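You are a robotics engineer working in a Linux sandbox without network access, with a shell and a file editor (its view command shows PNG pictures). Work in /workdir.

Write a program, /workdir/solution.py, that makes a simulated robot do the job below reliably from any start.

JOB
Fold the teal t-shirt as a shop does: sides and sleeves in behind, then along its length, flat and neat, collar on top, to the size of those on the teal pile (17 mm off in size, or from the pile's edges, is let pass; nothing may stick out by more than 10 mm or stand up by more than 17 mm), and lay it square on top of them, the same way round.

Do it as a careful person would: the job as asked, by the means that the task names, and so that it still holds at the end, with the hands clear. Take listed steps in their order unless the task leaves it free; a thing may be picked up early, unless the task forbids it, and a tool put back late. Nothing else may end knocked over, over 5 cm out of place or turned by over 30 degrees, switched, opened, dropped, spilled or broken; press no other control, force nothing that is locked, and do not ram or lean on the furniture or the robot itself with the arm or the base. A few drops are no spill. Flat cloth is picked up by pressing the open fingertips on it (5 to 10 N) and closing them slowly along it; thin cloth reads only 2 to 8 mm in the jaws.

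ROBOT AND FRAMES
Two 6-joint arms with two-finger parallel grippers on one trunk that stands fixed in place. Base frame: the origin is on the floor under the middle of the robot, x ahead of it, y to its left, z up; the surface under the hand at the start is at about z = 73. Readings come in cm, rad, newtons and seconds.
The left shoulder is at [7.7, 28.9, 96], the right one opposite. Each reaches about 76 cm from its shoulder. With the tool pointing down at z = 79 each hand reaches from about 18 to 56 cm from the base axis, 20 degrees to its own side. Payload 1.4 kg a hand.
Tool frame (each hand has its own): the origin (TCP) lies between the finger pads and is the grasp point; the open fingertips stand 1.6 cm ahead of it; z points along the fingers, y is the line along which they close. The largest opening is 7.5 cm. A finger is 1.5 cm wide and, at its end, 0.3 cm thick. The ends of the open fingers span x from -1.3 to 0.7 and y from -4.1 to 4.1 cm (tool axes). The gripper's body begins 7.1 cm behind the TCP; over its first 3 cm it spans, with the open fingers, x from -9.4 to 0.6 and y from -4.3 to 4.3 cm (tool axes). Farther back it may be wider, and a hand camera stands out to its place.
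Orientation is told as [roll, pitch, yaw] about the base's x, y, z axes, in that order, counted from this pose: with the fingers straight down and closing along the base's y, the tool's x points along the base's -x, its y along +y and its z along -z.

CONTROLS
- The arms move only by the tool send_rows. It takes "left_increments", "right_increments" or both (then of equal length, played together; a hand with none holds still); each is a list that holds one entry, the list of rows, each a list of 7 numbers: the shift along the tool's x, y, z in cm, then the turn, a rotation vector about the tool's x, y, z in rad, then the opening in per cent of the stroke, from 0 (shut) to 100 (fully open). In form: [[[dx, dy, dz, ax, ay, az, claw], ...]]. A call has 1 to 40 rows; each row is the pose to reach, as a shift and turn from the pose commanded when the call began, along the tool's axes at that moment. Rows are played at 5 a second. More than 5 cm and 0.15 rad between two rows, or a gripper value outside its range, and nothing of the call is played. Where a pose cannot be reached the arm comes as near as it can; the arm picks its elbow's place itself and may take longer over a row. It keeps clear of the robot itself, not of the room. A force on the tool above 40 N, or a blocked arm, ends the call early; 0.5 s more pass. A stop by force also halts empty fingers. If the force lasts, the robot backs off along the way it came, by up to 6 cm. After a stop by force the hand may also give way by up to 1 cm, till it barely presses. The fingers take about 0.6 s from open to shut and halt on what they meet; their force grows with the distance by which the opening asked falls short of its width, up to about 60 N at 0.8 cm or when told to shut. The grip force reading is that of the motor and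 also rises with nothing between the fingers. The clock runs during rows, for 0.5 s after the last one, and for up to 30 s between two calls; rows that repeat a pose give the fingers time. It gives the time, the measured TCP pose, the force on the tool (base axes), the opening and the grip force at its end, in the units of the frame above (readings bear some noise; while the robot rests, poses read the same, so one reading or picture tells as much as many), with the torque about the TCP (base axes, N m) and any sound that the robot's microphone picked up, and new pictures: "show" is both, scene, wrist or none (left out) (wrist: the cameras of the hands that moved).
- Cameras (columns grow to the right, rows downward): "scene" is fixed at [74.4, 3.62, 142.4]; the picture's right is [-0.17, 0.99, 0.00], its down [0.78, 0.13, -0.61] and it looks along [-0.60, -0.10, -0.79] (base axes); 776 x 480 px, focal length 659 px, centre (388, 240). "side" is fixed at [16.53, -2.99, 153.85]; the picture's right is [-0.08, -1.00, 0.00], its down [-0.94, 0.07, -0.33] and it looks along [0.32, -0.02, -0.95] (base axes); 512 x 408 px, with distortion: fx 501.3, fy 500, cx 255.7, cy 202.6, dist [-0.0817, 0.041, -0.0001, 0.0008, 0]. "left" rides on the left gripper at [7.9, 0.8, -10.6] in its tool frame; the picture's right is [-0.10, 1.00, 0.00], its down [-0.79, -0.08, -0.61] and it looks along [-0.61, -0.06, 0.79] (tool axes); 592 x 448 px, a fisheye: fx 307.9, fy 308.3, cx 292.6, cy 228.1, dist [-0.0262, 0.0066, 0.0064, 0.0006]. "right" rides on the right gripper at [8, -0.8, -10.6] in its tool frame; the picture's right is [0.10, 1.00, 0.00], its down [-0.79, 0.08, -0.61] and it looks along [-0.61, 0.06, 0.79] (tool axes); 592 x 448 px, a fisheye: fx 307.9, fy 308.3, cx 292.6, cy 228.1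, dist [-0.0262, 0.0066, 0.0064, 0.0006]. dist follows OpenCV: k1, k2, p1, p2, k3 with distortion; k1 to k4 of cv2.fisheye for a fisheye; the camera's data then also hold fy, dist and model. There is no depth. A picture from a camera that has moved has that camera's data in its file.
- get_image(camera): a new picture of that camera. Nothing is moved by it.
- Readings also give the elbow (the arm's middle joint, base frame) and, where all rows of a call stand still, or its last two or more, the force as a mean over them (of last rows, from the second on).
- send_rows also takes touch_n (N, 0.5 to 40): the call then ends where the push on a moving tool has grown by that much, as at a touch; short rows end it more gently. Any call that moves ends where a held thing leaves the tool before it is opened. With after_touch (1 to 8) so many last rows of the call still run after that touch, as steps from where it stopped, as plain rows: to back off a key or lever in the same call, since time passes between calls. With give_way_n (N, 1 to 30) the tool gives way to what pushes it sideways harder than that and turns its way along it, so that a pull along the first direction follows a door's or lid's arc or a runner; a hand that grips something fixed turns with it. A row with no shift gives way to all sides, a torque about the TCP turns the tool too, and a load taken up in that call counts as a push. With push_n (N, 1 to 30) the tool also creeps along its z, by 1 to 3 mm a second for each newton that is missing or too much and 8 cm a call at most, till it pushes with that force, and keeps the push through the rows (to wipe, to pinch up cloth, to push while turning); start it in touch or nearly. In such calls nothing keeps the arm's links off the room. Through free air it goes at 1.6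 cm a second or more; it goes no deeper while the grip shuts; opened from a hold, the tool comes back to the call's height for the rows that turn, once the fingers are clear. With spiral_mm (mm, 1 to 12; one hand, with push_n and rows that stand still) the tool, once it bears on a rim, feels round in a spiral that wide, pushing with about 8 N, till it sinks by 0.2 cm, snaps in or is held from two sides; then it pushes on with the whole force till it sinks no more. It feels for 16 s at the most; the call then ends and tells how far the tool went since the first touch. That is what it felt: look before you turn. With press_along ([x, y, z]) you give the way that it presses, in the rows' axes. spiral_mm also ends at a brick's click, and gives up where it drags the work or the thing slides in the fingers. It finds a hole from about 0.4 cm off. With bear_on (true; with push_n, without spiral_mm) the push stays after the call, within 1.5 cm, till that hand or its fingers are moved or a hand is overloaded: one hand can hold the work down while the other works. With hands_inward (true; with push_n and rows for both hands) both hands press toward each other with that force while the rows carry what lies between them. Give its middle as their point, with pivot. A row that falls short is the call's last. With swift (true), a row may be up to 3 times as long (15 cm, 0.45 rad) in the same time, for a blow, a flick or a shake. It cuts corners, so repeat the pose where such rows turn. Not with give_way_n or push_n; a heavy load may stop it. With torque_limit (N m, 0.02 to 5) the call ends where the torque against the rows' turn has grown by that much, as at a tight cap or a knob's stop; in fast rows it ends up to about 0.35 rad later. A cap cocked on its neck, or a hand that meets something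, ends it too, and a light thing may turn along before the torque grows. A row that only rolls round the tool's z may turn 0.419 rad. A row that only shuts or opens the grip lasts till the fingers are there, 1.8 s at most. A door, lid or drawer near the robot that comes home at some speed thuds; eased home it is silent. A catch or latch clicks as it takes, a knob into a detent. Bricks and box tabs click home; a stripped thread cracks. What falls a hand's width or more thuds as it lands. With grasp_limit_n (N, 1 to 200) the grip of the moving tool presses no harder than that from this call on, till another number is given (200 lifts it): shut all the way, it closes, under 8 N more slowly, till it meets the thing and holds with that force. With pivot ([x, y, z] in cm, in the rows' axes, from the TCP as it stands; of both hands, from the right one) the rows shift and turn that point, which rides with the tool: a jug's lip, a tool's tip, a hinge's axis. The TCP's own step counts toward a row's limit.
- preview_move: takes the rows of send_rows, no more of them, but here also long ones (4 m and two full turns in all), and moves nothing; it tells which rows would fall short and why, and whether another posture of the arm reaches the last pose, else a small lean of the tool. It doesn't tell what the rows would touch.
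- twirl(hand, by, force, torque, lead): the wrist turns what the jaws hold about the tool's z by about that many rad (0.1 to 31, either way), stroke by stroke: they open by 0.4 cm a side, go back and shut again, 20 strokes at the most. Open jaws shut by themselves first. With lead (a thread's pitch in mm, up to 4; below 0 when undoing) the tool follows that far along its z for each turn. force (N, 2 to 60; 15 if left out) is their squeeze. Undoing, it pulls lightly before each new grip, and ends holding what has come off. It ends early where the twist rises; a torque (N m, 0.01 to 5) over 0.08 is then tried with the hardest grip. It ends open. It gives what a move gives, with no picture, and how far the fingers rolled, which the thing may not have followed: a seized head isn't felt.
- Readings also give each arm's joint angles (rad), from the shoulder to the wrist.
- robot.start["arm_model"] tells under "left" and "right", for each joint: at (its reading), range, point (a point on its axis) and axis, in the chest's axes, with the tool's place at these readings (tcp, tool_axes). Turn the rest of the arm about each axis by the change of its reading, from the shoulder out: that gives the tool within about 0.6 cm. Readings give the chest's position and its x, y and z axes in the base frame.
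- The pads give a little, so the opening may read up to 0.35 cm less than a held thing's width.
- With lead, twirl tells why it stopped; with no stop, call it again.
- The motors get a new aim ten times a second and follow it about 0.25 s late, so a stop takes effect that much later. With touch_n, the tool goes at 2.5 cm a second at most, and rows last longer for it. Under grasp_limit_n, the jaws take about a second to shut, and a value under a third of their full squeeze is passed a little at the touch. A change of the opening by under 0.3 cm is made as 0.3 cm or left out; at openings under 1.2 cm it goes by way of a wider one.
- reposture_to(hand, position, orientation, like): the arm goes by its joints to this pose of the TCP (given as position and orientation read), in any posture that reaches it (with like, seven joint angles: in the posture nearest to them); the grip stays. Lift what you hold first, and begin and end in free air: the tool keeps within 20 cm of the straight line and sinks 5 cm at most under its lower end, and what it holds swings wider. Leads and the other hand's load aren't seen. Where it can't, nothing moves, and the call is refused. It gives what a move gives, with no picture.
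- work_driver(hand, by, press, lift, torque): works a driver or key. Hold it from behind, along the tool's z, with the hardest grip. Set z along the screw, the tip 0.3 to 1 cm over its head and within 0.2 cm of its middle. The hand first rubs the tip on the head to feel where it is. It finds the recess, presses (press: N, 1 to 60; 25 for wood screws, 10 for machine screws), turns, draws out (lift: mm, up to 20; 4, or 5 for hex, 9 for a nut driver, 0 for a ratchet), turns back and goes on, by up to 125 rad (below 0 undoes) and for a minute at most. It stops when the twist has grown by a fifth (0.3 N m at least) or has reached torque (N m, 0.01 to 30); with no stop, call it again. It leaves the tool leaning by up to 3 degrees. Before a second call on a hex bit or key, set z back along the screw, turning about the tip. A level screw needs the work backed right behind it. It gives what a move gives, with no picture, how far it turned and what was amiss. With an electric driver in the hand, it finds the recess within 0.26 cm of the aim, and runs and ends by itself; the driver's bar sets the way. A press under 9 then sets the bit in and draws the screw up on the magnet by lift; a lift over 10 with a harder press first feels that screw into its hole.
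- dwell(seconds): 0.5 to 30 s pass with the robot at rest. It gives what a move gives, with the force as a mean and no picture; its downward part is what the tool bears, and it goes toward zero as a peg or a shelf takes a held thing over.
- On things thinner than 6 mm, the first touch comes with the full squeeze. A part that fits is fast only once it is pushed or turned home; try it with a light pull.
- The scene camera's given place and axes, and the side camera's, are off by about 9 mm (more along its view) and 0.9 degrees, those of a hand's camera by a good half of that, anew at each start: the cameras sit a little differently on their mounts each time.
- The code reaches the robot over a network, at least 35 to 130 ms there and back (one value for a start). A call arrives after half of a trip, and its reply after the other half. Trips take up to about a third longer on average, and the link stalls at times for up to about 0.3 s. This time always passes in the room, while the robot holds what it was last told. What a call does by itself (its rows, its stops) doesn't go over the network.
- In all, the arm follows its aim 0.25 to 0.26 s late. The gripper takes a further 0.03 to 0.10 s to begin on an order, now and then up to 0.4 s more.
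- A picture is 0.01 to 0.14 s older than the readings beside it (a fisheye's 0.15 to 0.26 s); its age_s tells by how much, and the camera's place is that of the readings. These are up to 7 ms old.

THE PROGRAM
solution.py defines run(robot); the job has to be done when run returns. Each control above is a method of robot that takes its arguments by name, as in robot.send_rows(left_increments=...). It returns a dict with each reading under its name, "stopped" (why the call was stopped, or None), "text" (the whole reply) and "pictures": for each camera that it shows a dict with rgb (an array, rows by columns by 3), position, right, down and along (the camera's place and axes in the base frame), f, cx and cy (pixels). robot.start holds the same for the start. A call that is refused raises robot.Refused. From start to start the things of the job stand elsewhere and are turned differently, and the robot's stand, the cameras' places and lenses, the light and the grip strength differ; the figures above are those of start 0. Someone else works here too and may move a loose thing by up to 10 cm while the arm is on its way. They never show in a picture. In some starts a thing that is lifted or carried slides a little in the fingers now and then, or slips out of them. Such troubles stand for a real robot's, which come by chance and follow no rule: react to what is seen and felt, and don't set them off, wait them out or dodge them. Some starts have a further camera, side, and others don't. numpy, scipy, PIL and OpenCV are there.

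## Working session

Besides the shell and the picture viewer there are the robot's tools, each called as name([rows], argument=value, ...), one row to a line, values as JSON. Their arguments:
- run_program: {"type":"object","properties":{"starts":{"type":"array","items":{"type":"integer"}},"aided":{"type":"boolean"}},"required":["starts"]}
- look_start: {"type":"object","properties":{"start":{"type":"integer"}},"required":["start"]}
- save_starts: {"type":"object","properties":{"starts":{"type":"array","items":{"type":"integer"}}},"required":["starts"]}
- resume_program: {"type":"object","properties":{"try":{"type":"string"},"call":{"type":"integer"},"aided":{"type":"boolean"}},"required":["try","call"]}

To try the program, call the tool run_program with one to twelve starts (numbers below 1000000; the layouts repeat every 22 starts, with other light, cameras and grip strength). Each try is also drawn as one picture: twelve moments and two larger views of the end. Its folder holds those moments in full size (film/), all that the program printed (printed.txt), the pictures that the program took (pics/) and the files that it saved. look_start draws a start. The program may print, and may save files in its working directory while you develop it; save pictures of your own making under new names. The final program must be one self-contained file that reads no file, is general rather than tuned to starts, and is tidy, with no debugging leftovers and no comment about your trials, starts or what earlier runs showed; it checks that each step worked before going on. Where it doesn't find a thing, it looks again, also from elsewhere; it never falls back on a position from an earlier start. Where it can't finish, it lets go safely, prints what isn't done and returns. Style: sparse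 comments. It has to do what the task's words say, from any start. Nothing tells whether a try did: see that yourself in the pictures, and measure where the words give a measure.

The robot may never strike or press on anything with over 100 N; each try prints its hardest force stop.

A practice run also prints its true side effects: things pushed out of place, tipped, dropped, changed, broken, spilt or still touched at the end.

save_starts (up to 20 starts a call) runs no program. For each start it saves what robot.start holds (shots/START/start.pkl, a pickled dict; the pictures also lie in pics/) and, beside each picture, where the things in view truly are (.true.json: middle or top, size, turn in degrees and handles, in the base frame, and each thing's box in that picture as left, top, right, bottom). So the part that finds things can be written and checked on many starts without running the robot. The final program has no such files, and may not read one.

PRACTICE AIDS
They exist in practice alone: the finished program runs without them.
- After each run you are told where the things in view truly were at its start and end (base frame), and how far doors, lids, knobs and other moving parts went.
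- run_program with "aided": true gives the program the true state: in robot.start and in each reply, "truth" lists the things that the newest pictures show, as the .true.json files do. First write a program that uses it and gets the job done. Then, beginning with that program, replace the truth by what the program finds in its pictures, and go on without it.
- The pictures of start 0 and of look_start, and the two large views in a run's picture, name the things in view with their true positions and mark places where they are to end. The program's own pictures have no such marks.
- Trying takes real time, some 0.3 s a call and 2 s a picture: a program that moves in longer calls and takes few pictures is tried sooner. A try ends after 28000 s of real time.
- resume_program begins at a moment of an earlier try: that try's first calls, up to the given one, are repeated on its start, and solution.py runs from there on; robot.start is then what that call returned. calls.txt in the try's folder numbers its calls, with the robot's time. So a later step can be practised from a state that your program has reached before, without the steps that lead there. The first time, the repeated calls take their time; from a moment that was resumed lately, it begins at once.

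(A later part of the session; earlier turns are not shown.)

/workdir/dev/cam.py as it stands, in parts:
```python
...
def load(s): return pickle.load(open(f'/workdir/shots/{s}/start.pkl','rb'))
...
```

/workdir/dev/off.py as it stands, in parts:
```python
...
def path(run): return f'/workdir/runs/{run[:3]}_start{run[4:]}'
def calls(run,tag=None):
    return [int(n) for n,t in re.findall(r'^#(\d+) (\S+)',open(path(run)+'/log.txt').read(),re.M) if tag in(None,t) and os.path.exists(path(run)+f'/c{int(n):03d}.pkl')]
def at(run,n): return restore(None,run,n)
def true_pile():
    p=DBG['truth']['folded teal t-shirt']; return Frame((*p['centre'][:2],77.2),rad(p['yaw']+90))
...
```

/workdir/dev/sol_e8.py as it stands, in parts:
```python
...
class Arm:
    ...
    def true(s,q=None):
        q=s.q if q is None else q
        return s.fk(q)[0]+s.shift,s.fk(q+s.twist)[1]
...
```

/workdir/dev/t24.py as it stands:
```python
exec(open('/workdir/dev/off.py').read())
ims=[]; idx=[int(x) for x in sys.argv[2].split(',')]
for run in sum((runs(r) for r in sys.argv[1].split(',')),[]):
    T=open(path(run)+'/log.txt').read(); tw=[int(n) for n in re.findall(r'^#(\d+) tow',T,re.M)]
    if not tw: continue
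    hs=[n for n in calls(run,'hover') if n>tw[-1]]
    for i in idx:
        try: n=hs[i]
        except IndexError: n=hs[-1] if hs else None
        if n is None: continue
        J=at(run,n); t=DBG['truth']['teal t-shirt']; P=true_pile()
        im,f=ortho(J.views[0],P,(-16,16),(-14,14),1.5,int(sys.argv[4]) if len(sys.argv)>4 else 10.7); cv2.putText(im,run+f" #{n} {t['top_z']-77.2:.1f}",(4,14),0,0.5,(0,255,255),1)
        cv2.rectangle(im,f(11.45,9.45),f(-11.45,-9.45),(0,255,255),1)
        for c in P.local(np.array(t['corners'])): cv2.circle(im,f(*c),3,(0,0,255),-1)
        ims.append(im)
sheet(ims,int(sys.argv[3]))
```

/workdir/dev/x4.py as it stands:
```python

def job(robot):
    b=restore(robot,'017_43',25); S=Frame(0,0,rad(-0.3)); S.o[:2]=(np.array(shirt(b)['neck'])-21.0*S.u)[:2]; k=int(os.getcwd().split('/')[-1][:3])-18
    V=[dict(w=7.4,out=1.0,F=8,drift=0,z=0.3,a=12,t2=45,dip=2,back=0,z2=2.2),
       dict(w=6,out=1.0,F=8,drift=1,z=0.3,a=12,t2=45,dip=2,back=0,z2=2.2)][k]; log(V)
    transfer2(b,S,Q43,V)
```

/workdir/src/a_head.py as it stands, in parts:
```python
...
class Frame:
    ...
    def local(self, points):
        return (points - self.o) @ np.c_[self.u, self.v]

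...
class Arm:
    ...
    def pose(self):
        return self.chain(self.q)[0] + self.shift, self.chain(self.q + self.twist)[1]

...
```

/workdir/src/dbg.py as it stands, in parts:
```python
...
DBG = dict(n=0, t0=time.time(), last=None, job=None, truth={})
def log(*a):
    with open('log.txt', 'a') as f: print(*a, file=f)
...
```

View /workdir/dev/m1.png

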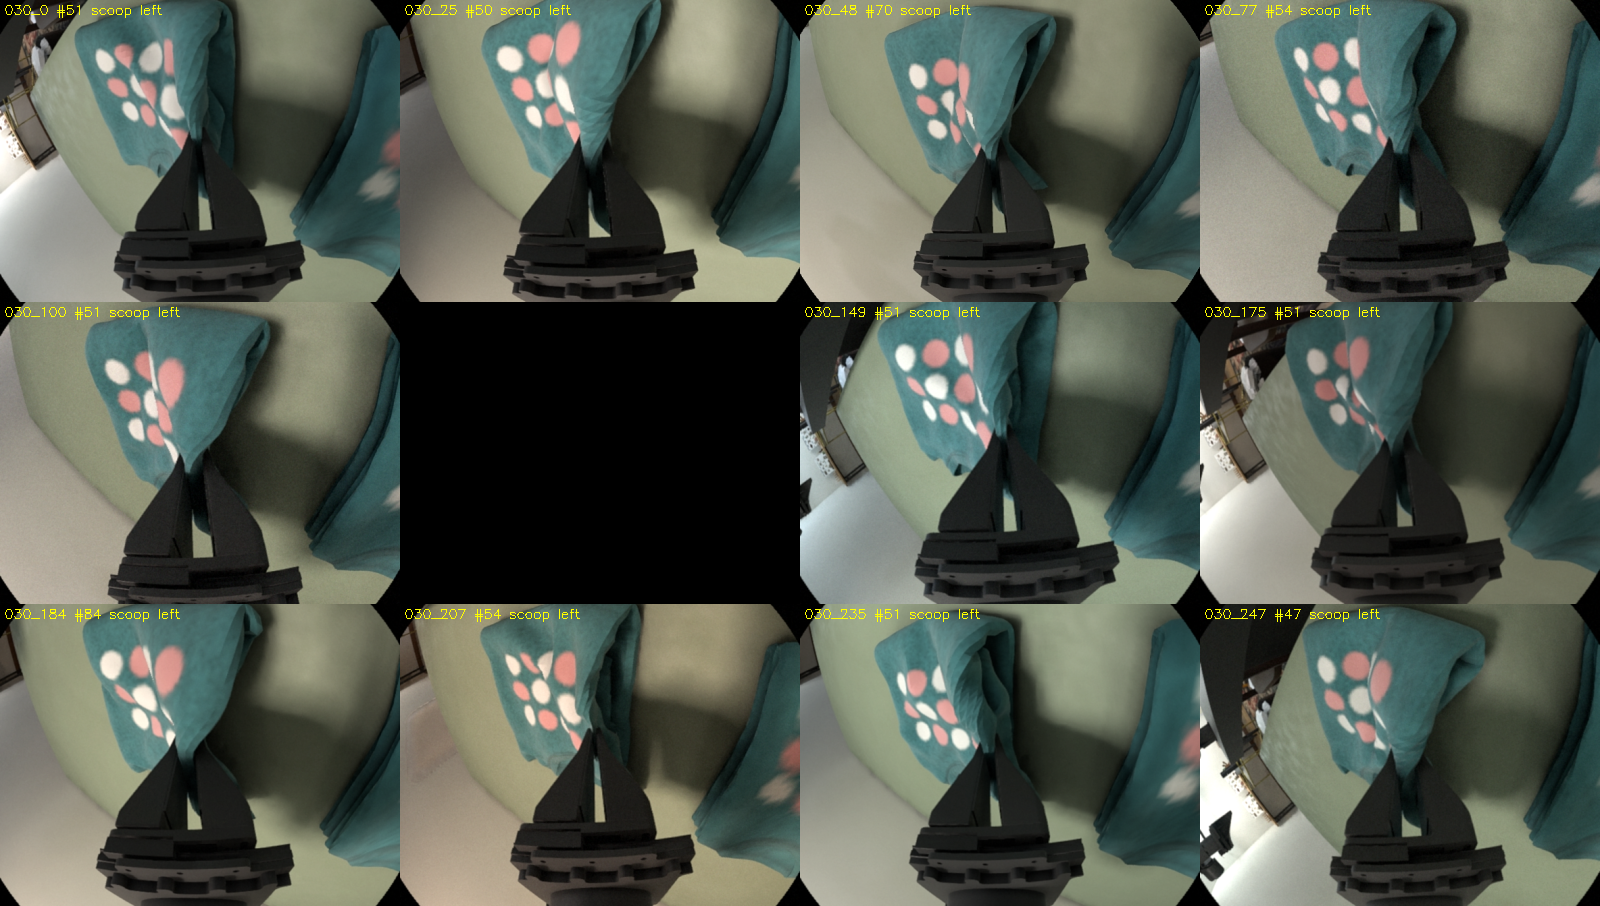

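```bash
cd /workdir; ls runs | sed 's/_start.*//' | uniq -c | tr '\n' ' '; echo; cat src/x5.py | cut -c1-230; echo; ls dev | tr '\n' ' '; cat NOTES* 2>/dev/null | head -50
```

```text
      1 003       4 004       8 005       6 006      12 007       4 008       8 009      12 010       1 011       1 012       1 013       1 014       1 015       1 016       1 017       1 018       1 019      12 020      12 021       1 022      12 023      12 024      12 025      12 026       1 027       1 028       1 029      12 030 


MOCK = False
def snap(J, hands=('left', 'right')):
    return J.hands.go({h: [Step(), Step()] for h in hands}, look=True)
def look(J, stage, expected):
    J.views = J.go_home()
    if MOCK: return Outline(stage, expected)
    shirt = find_shirt(J.views, J.pile, [stage], expected.yaw)
    return shirt.fit(J.views, (40, 30, 15, 8, 4, 3), (0.2, 0.7))
def about(u, at, yaw):
    return Frame(Frame((*at[:2], TABLE), yaw)(-u, 0), yaw)
def middle(shirt):
    S = shirt.axis(CREASE, 42)
    return Frame(S((shirt.end(S, 0) + S.local(shirt.neck())[0] + 1.6) / 2, 0), S.yaw)
def slide1(J, A, B, turn, push=5, gap=7.4, z=0.6):
    """The left hand's open fingers press on the packet's middle and take it from A to B."""
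    arm = J.hands['left']; a, b = A.o, B.o
    count = int(max(np.linalg.norm(b - a) / 1.5, abs(B.yaw - A.yaw) / 0.11)) + 2
    Fs = [Frame(a + k * (b - a), A.yaw + k * (B.yaw - A.yaw) + rad(turn)) for k in np.arange(count + 1) / count]
    post = lambda F, t: F.tool(-t * (F.u @ arm.outward(F.o)))
    t = next((t for t in range(0, 40, 3) if all(arm.solve(F.o + arm.outward(F.o), post(F, t), arm.at)[1] < 0.01 for F in (Fs[0], Fs[len(Fs) // 2], Fs[-1]))), 0)
    path = [Step(F(0, 0, z + clearance(post(F, t), gap)), post(F, t), gap, push) for F in Fs]
    p, R = path[0].tip, path[0].R
    J.hands.go({'left': [Step(p + 10 * UP, R, gap), Step(p + 4 * UP)], 'right': [Step(np.array([32, -30, TABLE + 22]), gap=7.5)]}, 4)
    J.hands.play({'left': [Step(p + dz * UP, R, gap) for dz in (3, 2.2, 1.4, 0.7, 0)] + path + path[-1:]})
    J.hands.go({'left': [Step(arm.goal.tip + 6 * UP)]}, 2)
def fold_back(J, shirt, first, last, top=16.5):
    H = J.hands; gap, out, slide = 4.6, 0.8, 7.
    def frame():
        S = shirt.axis(0, 42); return Frame(S(S.local(shirt.neck())[0] - NECK, 0), S.yaw)
    def across(h, turn): return np.sin(rad(turn)) * S.u + SIGN[h] * np.cos(rad(turn)) * S.v
    def posture(h, turn, lean, tilt, back=0):
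        return mat(-rad(back) * S.v) @ mat(rad(tilt) * np.cross(UP, across(h, turn))) @ S.tool(0, 0, -SIGN[h] * turn) @ mat([0, -rad(lean), 0])
    def jaws(h):
        c = np.array([42.5, SIGN[h] * HALF_WIDTH]); return shirt.frame(*c + shirt.near(*c)) - (gap / 2 - out) * across(h, first)
    def least(h, tip, f, a, b, spare): return next((t for t in range(a, b, 2) if H[h].solve(tip + spare * H[h].outward(tip), f(t), H[h].at)[1] < 0.01), b)
    S = frame()
    lean = {h: least(h, jaws(h), lambda t: posture(h, first, t, 5), 20, 42, 0.8) for h in HANDS}; log('lean', lean, jaws('left'), jaws('right'))
    R = {h: posture(h, first, lean[h], 5) for h in HANDS}
    J.aim(shirt, H.go({h: [Step(jaws(h) - 6 * H[h].outward(jaws(h)) + 10 * UP, R[h], gap), Step(jaws(h) + 4 * UP)] for h in HANDS}, 4, rest=2, look=True))
    S = frame()
    J.pinch({h: (jaws(h), -across(h, first), R[h]) for h in HANDS}, gap, 7, 0.2); snap(J)
    hem = shirt.end(S, 0) + slide; end, crease = hem + 1.2, hem + 21; paths = {}
    for h in HANDS:
        g = SIGN[h]; u0, v0 = S.local(H[h].goal.tip); v1 = v0 + g * 0.5
        keys = [(u0, 1.8, v0, first, lean[h], 5, 0), (u0 + 2, 6, v0, first + 15, lean[h], 0, 15), (u0 + 4, 11, v1, 80, 35, 0, 32), (u0 + 1.5, top - 1, v1, 90, 32, 0, 34),
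                (crease, top, v1, 90, 30, 0, 6), ((crease + end) / 2 - 1, 0.65 * top + 1, v1, (90 + last) / 2, 30, 0, 3), (end, 3.5, v1, last, 30 + (last - 90) / 10, 0, 4 + (last - 90) / 5)]
        paths[h] = [Step(S(u, v, z), posture(h, *angles), 0.) for u, z, v, *angles in curve(keys, 26)]
    H.play({h: p[:9] for h, p in paths.items()}, look=True, holding=HANDS)
    views = H.play({h: p[9:14] + p[13:14] for h, p in paths.items()}, look=True, holding=HANDS)
    expected = S(hem, 0)
    shirt.frame = Frame(shirt.frame.o + slide * S.u, shirt.frame.yaw); shirt.used = (shirt.mix @ shirt.nominal)[:, 0] < 13
    shirt.fit(views, (40, 25, 12, 6, 3), (0.3, 1.2)); off = np.zeros(3)
    if min(view.agreement for view in views) > 0.5: off = np.clip(shirt.end(S, 0) - hem, -3, 3) * S.u
    log('slide', slide + off @ S.u)
    rest = {h: [step._replace(tip=step.tip + min(1, i / 7) * off) for i, step in enumerate(p[14:], 1)] for h, p in paths.items()}
    DBG['both'] = True; H.play({h: p[:7] for h, p in rest.items()}, look=True, holding=HANDS); H.play({h: p[7:] for h, p in rest.items()}, look=True, holding=HANDS); DBG['both'] = False
    H.go({h: [Step(gap=2.), Step(), Step(p[-1].tip - 1.2 * S.u + 2 * SIGN[h] * S.v + 1.5 * UP), Step(p[-1].tip - S.u + 4 * SIGN[h] * S.v + 5 * UP)] for h, p in rest.items()}, 1.5)
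    return Frame(S(hem + 41, 0) + off, S.yaw + np.pi)
def draw_near(J, shirt, two):
    S = shirt.axis(0, 42); d = S(42.5, 0)[0] - 64.3; u = 28.3 + d - S.o[0]; log('near', d, u)
    if not two: slide1(J, Frame(S(u, 0), S.yaw), Frame(S(u - d - 0.6, 0), S.yaw), 0, 4, z=0.3)
    else:
        R = {h: S.tool(0, SIGN[h] * 30, -SIGN[h] * 90) for h in HANDS}; z = clearance(R['left'], 0.6) + 0.3
        J.hands.go({h: [Step(S(u, SIGN[h] * 9, 10), R[h], 0.6), Step(S(u, SIGN[h] * 6, z + 2.5))] for h in HANDS}, 4)
        J.hands.play({h: [Step(S(u, SIGN[h] * 6, z + dz), R[h], 0.6) for dz in (1.7, 1, 0.4, 0)] + [Step(S(u - k * (d + 0.6), SIGN[h] * 6, z), R[h], 0.6, 3) for k in np.linspace(0, 1, 7)] for h in HANDS})
    return Frame(S(-d, 0), S.yaw)
def hover(J, P, spots, gap):
    arm, views = J.hands['left'], []
    for u, v, z in spots:
        tip = P(u, v, z); R = arm.leaning(tip, lambda t: P.tool(-t), 6, 66)
        views += J.hands.go({'left': [Step(tip, R, gap)]}, 4, 0.14, rest=2, look=True)
    return views
def survey2(J):
    arm = J.hands['left']
    views = hover(J, J.pile, ((2, 0, 21), (-3, 4, 12), (-4, 3, 5)), 7.5)
    dots = Print(find_print(views[0], PILE_HEIGHT)).fit(views, (12, 8, 4, 2), (0.3, 2.))
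    arm.adopt(views[-1]); J.pile, J.pile_errors = dots.frame, arm.errors
    J.hands.go({'left': [Step(arm.goal.tip + 10 * UP)]}, 4)
def tow(J, shirt, gap, high, low_at):
    H = J.hands; arm = H['left']; P = J.pile; out = 0.8
    A = middle(shirt); B = Frame(P(0, -26.5, -PILE_HEIGHT), P.yaw); B.o[2] = TABLE
    if abs(A.yaw) < 1: slide1(J, A, B, 0)
    else: slide1(J, Frame(A.o, A.yaw % (2 * np.pi) - 2 * np.pi), B, 55)
    arm.errors = J.pile_errors
    H.go({'right': [Step(np.array([min(P.o[0], 44), min(P.o[1] - 52, 0), TABLE + 22]), tool(rad(75), (-rad(5), -rad(20))), 7.5)]}, 4, 0.14)
    views = hover(J, P, ((0, -24, 16), (0, -19, 3)), gap)
    shirt = Outline('packet', about(33.3, B.o, B.yaw)).fit(views, (30, 15, 8, 4, 3), (0.3, 1.)); arm.adopt(views[-1])
    S = middle(shirt); half = (shirt.edge(33, 1) + shirt.edge(33, -1)) / 2
    log('beside', P.local(S.o), np.degrees(S.yaw - P.yaw), 'half', half, 'length', -2 * shirt.end(S, 0))
    jaws = S(-0.3, half + out - gap / 2); R = arm.leaning(jaws, lambda t: S.tool(-t, 9), 0)
    H.go({'left': [Step(jaws + 5 * UP, R)]}, 4)
    J.pinch({'left': (jaws, -S.v, R)}, gap, 8, 0.2, 1.); snap(J)
    arm.errors = J.pile_errors
    u0, v0 = P.local(arm.goal.tip); v1 = half + out - gap + 0.5; h = high - PILE_HEIGHT
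    way = curve([(v0, -2.9, 0, u0), (v0 + 1.5, h - 3, 0.4, u0), (-15, h, 0.8, (u0 - 0.3) / 2), (low_at, h, 1, -0.3), ((low_at + v1) / 2, 2.5 + 0.15 * (h - 2.5), 1, -0.3), (v1, 1.8, 1, -0.3)], 24)
    end = P(0, v1 + 4, 3)
    options = [P.tool(ahead, left) for left in range(42, -31, -4) for ahead in (-10, -20, 0, 10, 20)]
    R1 = next(R for R in options if (end + R @ arm.lens)[0] > 21 and arm.solve(end + arm.outward(end), R, arm.at)[1] < 0.01); log('R1', R1[:, 2])
    path = [Step(P(u, v, z), blend(R, R1, k), 0.) for v, z, k, u in way]
    for a, b in ((0, 8), (8, 13), (13, 18), (18, 24)): H.play({'left': path[a:b], 'right': [H['right'].goal]}, look=True, holding=['left'])
    H.go({'left': [Step(gap=2.5), Step(), Step(arm.goal.tip + 2.2 * UP + 4 * P.v), Step(arm.goal.tip + 9 * UP + 4 * P.v)]}, 1.5)
def final(J, spots=((0, 0, 19), (-4, -9, 12), (-4, 9, 12))):
    views = hover(J, J.pile, spots, 7.5); snap(J, ['right']); rel(); return views
def experiment(robot):
    k = START // 22
    first, last = [(45, 130), (45, 90), (58, 110)][k % 3]; towing = [(4.5, 8.5, -5), (6, 11, -4), (6, 8.5, -3), (4.5, 7, 0)][k // 3 % 4]; log(first, last, towing)
    J = Job(robot); J.find_pile(); survey2(J)
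    for i in range(9):
        shirt = J.find_shirt()
        if shirt.stage == 'strip': break
        off = shirt.frame.o - WORK.o; log('off', off, np.degrees(shirt.frame.yaw))
        if shirt.stage == 'half': J.fold_side(shirt, 'right')
        elif i < 5 and (not -1.1 < off[0] < 1.3 or abs(off[1]) > 2 or abs(shirt.frame.yaw) > rad(3)): J.drag(shirt)
        else: J.fold_side(shirt, 'left')
    shirt = look(J, 'strip', draw_near(J, shirt, k % 2))
    shirt = look(J, 'packet', fold_back(J, shirt, first, last))
    if k // 2 % 2:
        A = middle(shirt); A = Frame(A.o, A.yaw % (2 * np.pi)); B = Frame((42, 2, TABLE), 0.); slide1(J, A, B, -120)
        shirt = look(J, 'packet', about(33.3, B.o, 0.))
    tow(J, shirt, *towing); final(J)
    P = J.pile; slide1(J, P, Frame(P(0, 1.5), P.yaw + rad(5)), 0, 3); final(J, ((0, 0, 19),))
def mock_patch(M):
    global MOCK; MOCK = True

base8.py base9.py c_job_026.py c_job_old.py cam.py caps.npy col.py e1.py e2.py e3.py e4.py e5.py e6.py e7.py e8.py f1.py f2.py g1.py g2.py g3.py g4.py k1.py k2.py k3.py kin.py l1.py lib0.py lib1.py lib2.py m.png m.py m1.png m2.png mall.sh mock.py mock2.py o.png o1.py off.py p.py pp.py q.py r1.py r2.py r3.py r4.py r5.py r9.py seq.py sheet.py sheet_a.png sheet_b.png sheet_c.png sheet_d.png sol_e8.py t1.py t10.py t11.py t12.py t13.py t14.py t15.py t16.py t17.py t18.py t19.py t20.py t21.py t22.py t23.py t24.py top.py v1.py v2.py v3.py v4.py vis0.py x1.py x2.py x3.py x4.py 
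```

```bash
cd /workdir; python3 - <<'E'
import cv2,numpy as np
ims=[cv2.resize(cv2.imread(f'runs/030_start{s}/film/{f}'),(582,360)) for s,f in [(s,sorted(__import__('os').listdir(f'runs/030_start{s}/film'))[9]) for s in (25,48,77,100,175,247)]]
cv2.imwrite('dev/m.png',np.vstack([np.hstack(ims[:3]),np.hstack(ims[3:])]))
E
```

```text
(no output)
```

View /workdir/dev/m.png

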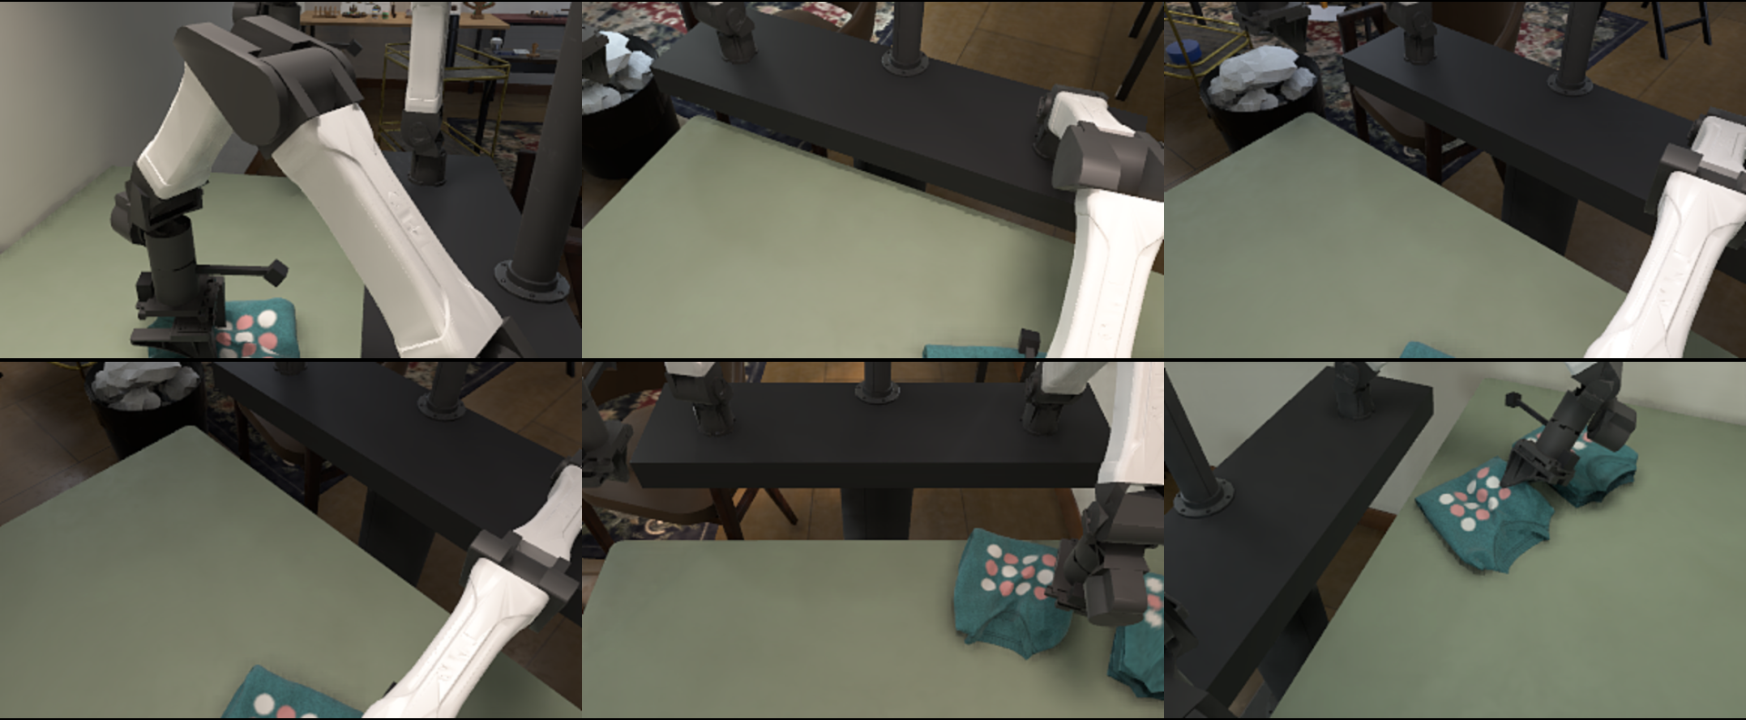

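```bash
cd /workdir; grep -n "^def \|^    def " dev/e*.py dev/r*.py dev/x*.py dev/f*.py dev/g*.py src/xb.py src/x3.py src/x4.py src/x6.py src/x7.py 2>/dev/null | grep -iv "experiment\|mock" | cut -c1-150 | head -120; for r in 011 012 013 014 015 016 017 018 019 022 027 028 029; do d=$(ls -d runs/${r}_*); echo $d; head -c 200 $d/log.txt | head -2 | cut -c1-150; done
```

```text
dev/e1.py:1:def run(robot):
dev/e2.py:1:def run(robot):
dev/e3.py:1:def run(robot):
dev/e4.py:1:def rows_for(b,h,poses):
dev/e4.py:4:def run(robot):
dev/e5.py:3:    def __init__(s,x,y,yaw):
dev/e5.py:5:    def __call__(s,a,c,z=0.): return s.o+a*s.u+c*s.v+z*UP
dev/e5.py:6:    def tool(s,fwd=0,left=0,turn=0): return tool(s.yaw+rad(turn),rad(fwd)*s.u+rad(left)*s.v)
dev/e5.py:7:    def mix(s,t,k): return Frame(*(s.o+(t.o-s.o)*k)[:2],s.yaw+(t.yaw-s.yaw)*k)
dev/e5.py:8:def frame(b):
dev/e5.py:10:def model(S,keep=None):
dev/e5.py:14:def floor(R,w):
dev/e5.py:16:def reach(b,h,p,make,lo=0,hi=45):
dev/e5.py:21:def home(b,first=None,tag='home'):
dev/e5.py:25:def drag(b,S,T,a=18,c=13,F=3):
dev/e5.py:39:def side(b,own,S,T,V,keep):
dev/e5.py:69:def run(robot):
dev/e6.py:2:def rows_for(b,h,poses):
dev/e6.py:5:def run(robot):
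dev/e6.py:7:    def pose(h,kind):
dev/e7.py:4:    def __init__(s,x,y,yaw,z=TABLE):
dev/e7.py:6:    def __call__(s,a,c,z=0.): return s.o+a*s.u+c*s.v+z*UP
dev/e7.py:7:    def tool(s,fwd=0,left=0,turn=0): return tool(s.yaw+rad(turn),rad(fwd)*s.u+rad(left)*s.v)
dev/e7.py:8:    def mix(s,t,k,a=20):
dev/e7.py:10:def shirt(b): return [t for t in b.last['truth'] if t['name']=='teal t-shirt'][0]
dev/e7.py:11:def frame(b,stage,guess):
dev/e7.py:17:def model(S,keep=None):
dev/e7.py:21:def floor(R,w): return -min((R@[x,y,0])[2] for x in(-0.5,1.0) for y in(-w/2-0.1,w/2+0.1))
dev/e7.py:22:def blend(A,B,k): return A@mat(rv(A.T@B)*np.clip(k,0,1))
dev/e7.py:23:def reach(b,h,p,make,lo=0,hi=45,m=2.):
dev/e7.py:28:def home(b,first=None,tag='home',show='both'):
dev/e7.py:31:def drag(b,S,T,pts,roll,z0=0.2,F=3):
dev/e7.py:43:def close(b,spots,w,V):
dev/e7.py:48:def side(b,own,S,V,keep):
dev/e7.py:66:def length(b,S,V):
dev/e7.py:77:def transfer(b,S,V):
dev/e7.py:83:def run(robot):
dev/e7.py:87:def job(robot):
dev/e8.py:5:    def __init__(s,x,y,yaw,z=TABLE):
dev/e8.py:7:    def __call__(s,a,c,z=0.): return s.o+a*s.u+c*s.v+z*UP
dev/e8.py:8:    def tool(s,fwd=0,left=0,turn=0): return tool(s.yaw+rad(turn),rad(fwd)*s.u+rad(left)*s.v)
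dev/e8.py:9:    def slid(s,t):
dev/e8.py:11:    def to(s,t): return np.r_[((t(MID,0)-s(MID,0))@rz((s.yaw+t.yaw)/2))[:2],GYR*(t.yaw-s.yaw)]
dev/e8.py:12:def shirt(b): return [t for t in b.last['truth'] if t['name']=='teal t-shirt'][0]
dev/e8.py:13:def frame(b,stage,guess):
dev/e8.py:19:def model(S,keep=None):
dev/e8.py:23:def floor(R,w): return -min((R@[x,y,0])[2] for x in(-0.5,1.0) for y in(-w/2-0.1,w/2+0.1))
dev/e8.py:24:def blend(A,B,k): return A@mat(rv(A.T@B)*np.clip(k,0,1))
dev/e8.py:25:def reach(b,h,p,make,lo=0,hi=45,m=1.5):
dev/e8.py:30:def home(b,tag='home',show='both'):
dev/e8.py:33:def grips(S):
dev/e8.py:36:def place(b,S,T):
dev/e8.py:49:def drag(b,S,tw,pts,roll,z0=0.2,F=3):
dev/e8.py:62:def close(b,spots,w,V,z=0.):
dev/e8.py:69:def side(b,own,S,V,keep):
dev/e8.py:89:def length(b,S,V):
dev/e8.py:105:def transfer(b,S,V):
dev/e8.py:118:def run(robot):
dev/e8.py:122:def job(robot):
dev/r1.py:4:def restore(d,n):
dev/r3.py:6:def cam(f):
dev/x1.py:2:def job(robot):
dev/x2.py:3:def curve(way,n):
dev/x2.py:6:def length2(b,S,V):
dev/x2.py:33:def job(robot):
dev/x3.py:2:def job(robot):
dev/x4.py:2:def job(robot):
dev/g1.py:6:def post(h,p,R,m=2.0):
dev/g1.py:9:def sleeve(S,us,v,z):
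dev/g2.py:4:def hem(S,t,uh,pinch=False):
dev/g2.py:12:def slv(S,t,us,vs,pinch=False):
dev/g3.py:3:def first(h,p,make,ts,m=2.):
dev/g4.py:3:def first(h,p,make,ts,m=1.):
src/xb.py:4:def snap(J, hands=('left', 'right')):
src/xb.py:6:def look(J, stage, expected):
src/xb.py:11:def about(S, u, at, yaw):
src/xb.py:13:def slide2(J, frames, spots, z, push=3):
src/xb.py:31:def turn_strip(J, S):
src/xb.py:37:def turn_packet2(J, S, goal, yaw):
src/xb.py:43:def slide1(J, S, T, uc, turn, push=5, gap=7.4, z=0.6):
src/xb.py:55:def posture2(F, h, back):
src/xb.py:57:def fold_collar(J, shirt, low):
src/xb.py:59:    def frame():
src/xb.py:73:def flip(J, shirt, reverse):
src/xb.py:76:    def frame():
src/xb.py:91:def tow(J, shirt, gap, high, low_at):
src/xb.py:93:    def middle(): S = shirt.axis(CREASE, 42); return S, (shirt.end(S, 0) + S.local(shirt.neck())[0] + 1.6) / 2
src/xb.py:113:def final(J):
src/x6.py:3:def snap(J, hands=('left', 'right')):
src/x6.py:5:def report(J, tag):
src/x6.py:7:def pat(J, F):
src/x6.py:16:def pull(J, F, u, shift):
src/x7.py:3:def state(J, tag):
src/x7.py:6:def beside(robot, run, n):
src/x7.py:11:def watch(J):
src/x7.py:14:def tow2(J, packet, gap, keys, chunks, count=24):
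runs/011_start43
frame strip [25.7 -0.5] -0.3 corners [[1.0, -4.4, 2.4], [0.8, 4.4, 1.8], [33.9, -2.8, 1.8], [34.7, 3.2, 2.8]] top 76.0
#18 obs t=67.4 real=7 
runs/012_start43
frame strip [25.7 -0.5] -0.3 corners [[1.0, -4.4, 2.4], [0.8, 4.4, 1.8], [33.9, -2.8, 1.8], [34.7, 3.2, 2.8]] top 76.0
#18 obs t=67.2 real=5 
runs/013_start43
frame strip [25.7 -0.5] -0.3 corners [[1.0, -4.4, 2.4], [0.8, 4.4, 1.8], [33.9, -2.8, 1.8], [34.7, 3.2, 2.8]] top 76.0
{'grasp': 'hem', 'v': 6.5, 't0': 6, 't1': -10, 'pull': 9, 'H': 17, 'spread': 0.7}
runs/014_start43
frame strip [25.7 -0.5] -0.3 corners [[1.0, -4.4, 2.4], [0.8, 4.4, 1.8], [33.9, -2.8, 1.8], [34.7, 3.2, 2.8]] top 76.0
{'grasp': 'hem', 'v': 6.5, 't0': 6, 't1': -10, 'pull': 9, 'H': 11, 'spread': 0.7}
runs/015_start43
frame strip [25.7 -0.5] -0.3 corners [[1.0, -4.4, 2.4], [0.8, 4.4, 1.8], [33.9, -2.8, 1.8], [34.7, 3.2, 2.8]] top 76.0
{'grasp': 'loop', 'tau': 14, 'F': 6, 't1': 0, 'pull': 9, 'H': 17, 'spread': 0.5}
runs/016_start43
frame strip [25.7 -0.5] -0.3 corners [[1.0, -4.4, 2.4], [0.8, 4.4, 1.8], [33.9, -2.8, 1.8], [34.7, 3.2, 2.8]] top 76.0
{'grasp': 'loop', 'tau': 45, 'F': 2, 't1': 0, 'pull': 9, 'H': 17, 'spread': 0.0}
runs/017_start43
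frame strip [25.7 -0.5] -0.3 corners [[1.0, -4.4, 2.4], [0.8, 4.4, 1.8], [33.9, -2.8, 1.8], [34.7, 3.2, 2.8]] top 76.0
#18 above t=67.3 real=5 
runs/018_start43
{'w': 7.4, 'out': 1.0, 'F': 8, 'drift': 0, 'z': 0.3, 'a': 12, 't2': 45, 'dip': 2, 'back': 0, 'z2': 2.2}
   !! lean left 27
runs/019_start43
{'w': 6, 'out': 1.0, 'F': 8, 'drift': 1, 'z': 0.3, 'a': 12, 't2': 45, 'dip': 2, 'back': 0, 'z2': 2.2}
   !! lean left 23
runs/022_start34
#33 go_home t=119.2 real=667  
    l [34.86 22.05 99.07] err [-0.14  0.05  0.07] [-0.   0.  -0.1] F [-6.0, 2.8, -4.4] w 0.0 g 28.6
runs/027_start0
  FIT beside packet [ 4.51 21.51 73.  ] -13.8 cpu 0.03
      view [0.17 0.04 0.06] [-0.1 -0.5  0.4] agree 0.93
runs/028_start0
  FIT beside packet [ 4.51 21.51 73.  ] -13.8 cpu 0.03
      view [0.17 0.04 0.06] [-0.1 -0.5  0.4] agree 0.93
runs/029_start0
  FIT beside packet [ 4.51 21.51 73.  ] -13.8 cpu 0.03
      view [0.17 0.04 0.06] [-0.1 -0.5  0.4] agree 0.93
```

```bash
cd /workdir; sed -n 77,83p dev/e7.py | cut -c1-260; sed -n 105,118p dev/e8.py | cut -c1-260; cat dev/x3.py dev/x4.py | cut -c1-260; python3 - <<'E'
import json,glob
for s in range(22):
    fs=glob.glob(f'/workdir/shots/{s}/pics/*.true.json')
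    seen={}
    for f in fs:
        d=json.load(open(f)); d=d if isinstance(d,list) else d.get('things',d)
        for t in d: seen.setdefault((t['name'],tuple(round(x) for x in t['centre'])),t)
    print(s,[(k[0],k[1]) for k in seen if 'teal t' not in k[0] or k[1][2]>75.5])
E
```

```text
def transfer(b,S,V):
    h='left'; pile=max([t for t in b.r.start['truth'] if 'folded' in t['name']],key=lambda t:t['centre'][2]); Q=Frame(*pile['centre'][:2],rad(pile['yaw']+90),77.2)
    w=5; mid=22-1+w/2; R=reach(b,h,S(mid,0),lambda t:S.tool(-8,t,-90))
    b.go({h:[(S(mid,0,8),R,pct(w)),(S(mid,0,4.5),None,None)],'right':[((30,-36,93),None,None)]},step=4,tag='above',hold=2,show='both')
    close(b,{h:(S(mid,0),S.u,R)},w,V)
    b.go({h:[(S(mid+w/2,0,4),None,None)]},step=1.5,tag='lift',show='both')
def run(robot):
def transfer(b,S,V):
    h='left'; A=b.arm[h]; pile=max([t for t in b.r.start['truth'] if 'folded' in t['name']],key=lambda t:t['centre'][2]); Q=Frame(*pile['centre'][:2],rad(pile['yaw']+90),77.2)
    w=5; mid=22-0.8+w/2; R=reach(b,h,S(mid,0),lambda t:S.tool(0,t,-90))
    b.go({h:[(S(mid,0,10),R,pct(w)),(S(mid,0,5.5),None,None)],'right':[((30,-36,95),None,None)]},step=4,tag='above',hold=2,show='both')
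    close(b,{h:(S(mid,0),S.u,R)},w,V,0.3)
    b.go({h:[(S(mid+3,0,12),S.tool(-15,15,-90),None),(S(mid-3,4,24),S.tool(-20,10,-90),None),((37,20,101),tool(rad(-70)),None)]},step=2,tag='up',show='both')
    b.go({h:[((36,25,101),tool(rad(20)),None),((38,30,101),tool(Q.yaw+rad(90)),None)]},step=2,tag='turn',show='both')
    Lh=45-mid-w/2+1.5; R1=reach(b,h,Q(13,0,Lh+2),lambda t:Q.tool(-t,0,90),lo=30,hi=66); e=-11.45+2.0
    R2=Q.tool(-np.clip((Q(e,0)[0]-25)*4,-12,40),0,90)
    b.go({h:[(Q(13,0,Lh+3),R1,None)]},step=2,tag='hang',hold=3,show='both')
    b.go({h:[(Q(12.5,0,Lh-2),R1,None),(Q(e+3,0,4.5),R2,None),(Q(e,0,2.2),R2,None)]},step=1.5,tag='lay',show='both')
    b.go({h:[(None,None,pct(2.5)),(None,None,None),(Q(e,0,3.2)-4*R2[:,2],None,None)]},step=1.5,tag='off',show='both')
    b.go({h:[(A.goal[0]+8*UP+3*Q.u,None,None),(Q(-8,0,20),Q.tool(),100)]},step=4,tag='look',show='both')
def run(robot):

def job(robot):
    b=restore(robot,'010_43',17) if not MOCK else Bot(robot); S=frame(b,'strip',Frame(26,0,0))
    if MOCK: home(b)
    length2(b,S,dict(grasp='hem',v=6.5,t0=6,t1=-10,pull=9,H=17,spread=0.7))
    if not MOCK: S.o[:2]=(np.array(shirt(b)['neck'])-21.3*S.u)[:2]; rel(b,Frame(*S(11.45,0)[:2],S.yaw))
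    else: S.o+=16*S.u
    transfer2(b,S,Q43,dict(w=4.5,out=0.8,F=6,z=0.3,a=13,e=2.5,t2=40,dip=2,back=2.5,z2=2.2))

def job(robot):
    b=restore(robot,'017_43',25); S=Frame(0,0,rad(-0.3)); S.o[:2]=(np.array(shirt(b)['neck'])-21.0*S.u)[:2]; k=int(os.getcwd().split('/')[-1][:3])-18
    V=[dict(w=7.4,out=1.0,F=8,drift=0,z=0.3,a=12,t2=45,dip=2,back=0,z2=2.2),
       dict(w=6,out=1.0,F=8,drift=1,z=0.3,a=12,t2=45,dip=2,back=0,z2=2.2)][k]; log(V)
    transfer2(b,S,Q43,V)
0 [('folded teal t-shirt', (44, 37, 76))]
1 [('folded teal t-shirt', (48, 39, 76))]
2 [('folded teal t-shirt', (36, 42, 76))]
3 [('folded teal t-shirt', (32, 32, 76))]
4 [('folded teal t-shirt', (40, 60, 76))]
5 [('folded teal t-shirt', (47, 45, 76))]
6 [('folded teal t-shirt', (47, 41, 76))]
7 [('folded teal t-shirt', (49, 40, 76))]
8 [('folded teal t-shirt', (39, 30, 76))]
9 [('folded teal t-shirt', (31, 45, 76))]
10 [('folded teal t-shirt', (41, 60, 76))]
11 [('folded teal t-shirt', (53, 46, 76))]
12 [('folded teal t-shirt', (51, 47, 76))]
13 [('folded teal t-shirt', (44, 42, 76))]
14 [('folded teal t-shirt', (46, 40, 76))]
15 [('folded teal t-shirt', (49, 42, 76))]
16 [('folded teal t-shirt', (34, 36, 76))]
17 [('folded teal t-shirt', (42, 56, 76))]
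18 [('folded teal t-shirt', (44, 48, 76))]
19 [('folded teal t-shirt', (34, 49, 76))]
20 [('folded teal t-shirt', (38, 42, 76))]
21 [('folded teal t-shirt', (45, 47, 76))]
```

```bash
cd /workdir; cat > dev/t25.py <<'E'
exec(open('/workdir/dev/off.py').read())
for run in sum((runs(r) for r in sys.argv[1].split(',')),[]):
    T=open(path(run)+'/log.txt').read(); sc=calls(run,'scoop')
    if not sc: continue
    hs=[n for n in calls(run,'hover') if n<sc[-1]]
    J=at(run,hs[-1]); P=true_pile(); t=DBG['truth']['teal t-shirt']; c0=P.local(np.array(t['centre'])); n0=P.local(np.array(t['neck'])); k0=P.local(np.array(t['corners'])); hem0=P.local(np.array(t['own_corners'][:2]))
    J=at(run,sc[-1]); t=DBG['truth']['teal t-shirt']; tip=P.local(J.hands['left'].pose()[0]); c1=P.local(np.array(t['centre']))
    after=[n for n in calls(run,'hover') if n>sc[-1]]
    if not after: continue
    J=at(run,after[0]); t=DBG['truth']['teal t-shirt']; P=true_pile(); c2=P.local(np.array(t['centre'])); n2=P.local(np.array(t['neck']))
    y=lambda c,n: np.degrees(np.arctan2(*(n-c)[::-1]))
    print(run,'c0',c0.round(1),'yaw0 %.1f'%y(c0,n0),'hem',hem0.mean(0).round(1),'neck',n0.round(1),'tip',tip.round(1),'c1',c1.round(1),'| c2',c2.round(1),'yaw2 %.1f'%y(c2,n2),re.findall(r'PLACED tow (.*)',T))
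E
python3 dev/t25.py 030; python3 dev/t24.py 030 0 6 9
```

```text
030_0 c0 [ -1.5 -26. ] yaw0 3.1 hem [  6.9 -26.3] neck [ 10.1 -25.4] tip [ -2.  -18.3] c1 [ -1.4 -25.7] | c2 [-1.2 -5.3] yaw2 36.8 ['0.61 [-0.99  1.46] 5.0']
030_25 c0 [ -1.1 -25.4] yaw0 0.2 hem [  7.1 -25.2] neck [ 10.1 -25.3] tip [ -1.5 -20.3] c1 [ -0.9 -25. ] | c2 [-2.1 -0.4] yaw2 2.3 ['0.75 [-0.47  0.35] -6.0']
030_48 c0 [ -1.6 -27.1] yaw0 -0.0 hem [  5.4 -27.6] neck [ 10.4 -27.1] tip [ -2.4 -21.1] c1 [ -1.7 -26.8] | c2 [-1.3 -0.6] yaw2 9.2 ['0.91 [0.68 0.58] 8.0']
030_77 c0 [ -1.6 -26.2] yaw0 -5.9 hem [  6.8 -25.4] neck [ 10.4 -27.4] tip [ -1.5 -18.5] c1 [ -1.7 -25.5] | c2 [-2.3 -2.4] yaw2 11.8 ['0.73 [0.33 1.48] 7.0']
030_100 c0 [ -0.6 -25.8] yaw0 4.1 hem [  7.2 -25.8] neck [ 11.3 -24.9] tip [ -0.9 -20.2] c1 [ -0.5 -24.6] | c2 [-0.9  1.6] yaw2 22.1 ['0.9 [1.   2.21] 13.0']
030_149 c0 [ -2.2 -26.4] yaw0 -1.4 hem [  5.3 -26.4] neck [  9.6 -26.7] tip [ -2.5 -18.9] c1 [ -2.1 -26.1] | c2 [-1.  -6.5] yaw2 32.5 ['0.57 [-2.13  0.21] -7.0']
030_175 c0 [ -1.6 -26.3] yaw0 -2.7 hem [  6.2 -27.2] neck [ 10.1 -26.9] tip [ -1.8 -19.4] c1 [ -1.5 -25.6] | c2 [-1.3  0.3] yaw2 12.8 ['0.77 [0.37 0.81] 8.0']
030_184 c0 [ -1.8 -27.2] yaw0 3.5 hem [  6.1 -26.9] neck [ 10.3 -26.4] tip [ -2.  -22.5] c1 [ -1.5 -26.5] | c2 [-1.5  0.3] yaw2 13.5 ['0.92 [0.6  1.59] 2.0']
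030_207 c0 [ -2.  -26.9] yaw0 0.4 hem [  4.9 -27.5] neck [  9.8 -26.9] tip [ -2.5 -19.5] c1 [ -1.7 -26.8] | c2 [-1.5 -5.9] yaw2 19.9 ['0.56 [-0.46 -0.29] 1.0']
030_247 c0 [ -1.2 -26.4] yaw0 -7.7 hem [  6.1 -28.1] neck [ 10.4 -28. ] tip [ -1.2 -20.4] c1 [ -1.3 -25.3] | c2 [-1.7 -1.2] yaw2 8.6 ['0.87 [0.02 1.35] 3.0']
```

View /workdir/dev/m.png

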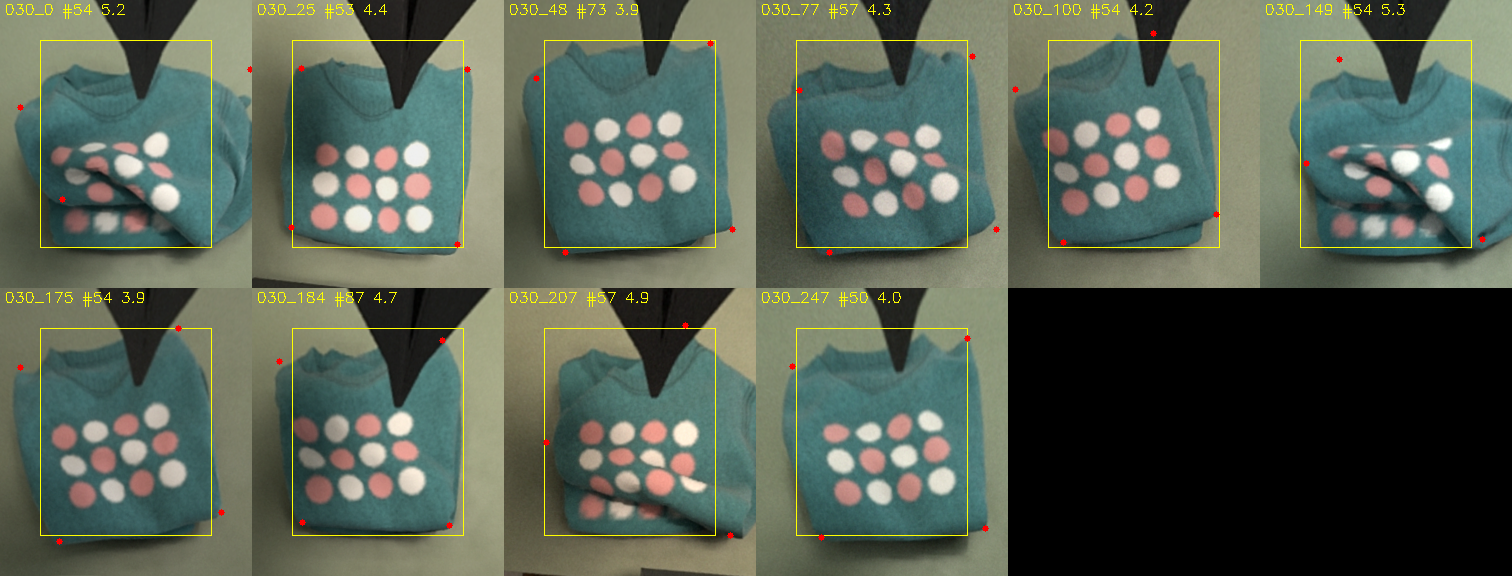

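```bash
cd /workdir; ls -d runs/009* runs/010* | tr '\n' ' '; ls runs/010_start43 runs/010_start43/pics | tr '\n' ' ' | cut -c1-1500; echo; for d in runs/010_*; do echo $d $(grep -o "^#[0-9]* [a-z]*" $d/log.txt | tail -1); done
```

```text
runs/009_start105 runs/009_start128 runs/009_start153 runs/009_start158 runs/009_start32 runs/009_start4 runs/009_start55 runs/009_start78 runs/010_start100 runs/010_start25 runs/010_start32 runs/010_start43 runs/010_start45 runs/010_start52 runs/010_start63 runs/010_start73 runs/010_start81 runs/010_start83 runs/010_start88 runs/010_start92 runs/010_start43: c003.pkl c004.pkl c007.pkl c008.pkl c010.pkl c011.pkl c014.pkl c015.pkl c017.pkl c018.pkl c021.pkl c022.pkl c023.pkl c025.pkl c026.pkl c029.pkl c030.pkl c031.pkl c032.pkl c033.pkl c034.pkl c035.pkl calls.txt film film.png log.txt pics printed.txt solution.py  runs/010_start43/pics: 000_left.json 000_left.png 000_right.json 000_right.png 000_scene.json 000_scene.png 000_side.json 000_side.png 004_left.json 004_left.png 004_right.json 004_right.png 004_scene.json 004_scene.png 005_left.json 005_left.png 005_right.json 005_right.png 010_left.json 010_left.png 010_right.json 010_right.png 011_left.json 011_left.png 011_right.json 011_right.png 014_left.json 014_left.png 014_right.json 014_right.png 014_scene.json 014_scene.png 015_left.json 015_left.png 015_right.json 015_right.png 020_left.json 020_left.png 020_right.json 020_right.png 021_left.json 021_left.png 021_right.json 021_right.png 024_left.json 024_left.png 024_right.json 024_right.png 024_scene.json 024_scene.png 025_left.json 025_left.png 025_right.json 025_right.png 030_left.json 030_left.png 030_right.json 030_right.png 031_left.json 031_left.png 031_right.json 031_right.png 031_scene.json 031_scene.png 032_left.json 032_left.png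 032_right.json 032_right.png 032_scene.json 032_scene.png 034_left.json 034_left.png 034_right.json 034_right.png 034_scene.json 034_scene.png 035_left.json 035_left.png 035_right.json 035_right.png 035_scene.json 035_scene.png 039_left.json 039_left.png 040_left.json 040

runs/010_start100 #35 look
runs/010_start25 #41 look
runs/010_start32 #41 look
runs/010_start43 #35 look
runs/010_start45 #35 look
runs/010_start52 #38 look
runs/010_start63 #35 look
runs/010_start73 #35 look
runs/010_start81 #28 home
runs/010_start83 #35 look
runs/010_start88 #35 look
runs/010_start92 #41 look
```

```bash
cd /workdir; grep -o "^#[0-9]* [a-z]*" runs/010_start43/log.txt | tail -12 | tr '\n' ' '; python3 - <<'E'
import pickle,cv2,numpy as np,re,glob
ims=[]
for s in (43,45,63,88):
    d=f'/workdir/runs/010_start{s}'
    for n,cam in ((26,'left'),(30,'right'),(31,'left'),(32,'left'),(35,'left')):
        try:
            r=pickle.load(open(f'{d}/c{n:03d}.pkl','rb')); r=r.get('r',r) if isinstance(r,dict) else r[0]
            p=r['pictures']; i=(p.get(cam) or p['left'])['rgb'][...,::-1]
            i=np.clip(i*(170/np.percentile(i,90)),0,255).astype(np.uint8); i=cv2.resize(i,(340,257))
        except Exception as e: print(s,n,repr(e)); i=np.zeros((257,340,3),np.uint8)
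        cv2.putText(i,f'{s} {n}',(4,14),0,0.5,(0,255,255),1); ims.append(i)
cv2.imwrite('dev/m.png',np.vstack([np.hstack(ims[i:i+5]) for i in range(0,20,5)]))
E
```

```text
#24 off #25 home #26 above #27 press #28 close #29 lift #30 up #31 turn #32 hang #33 lay #34 off #35 look 
```

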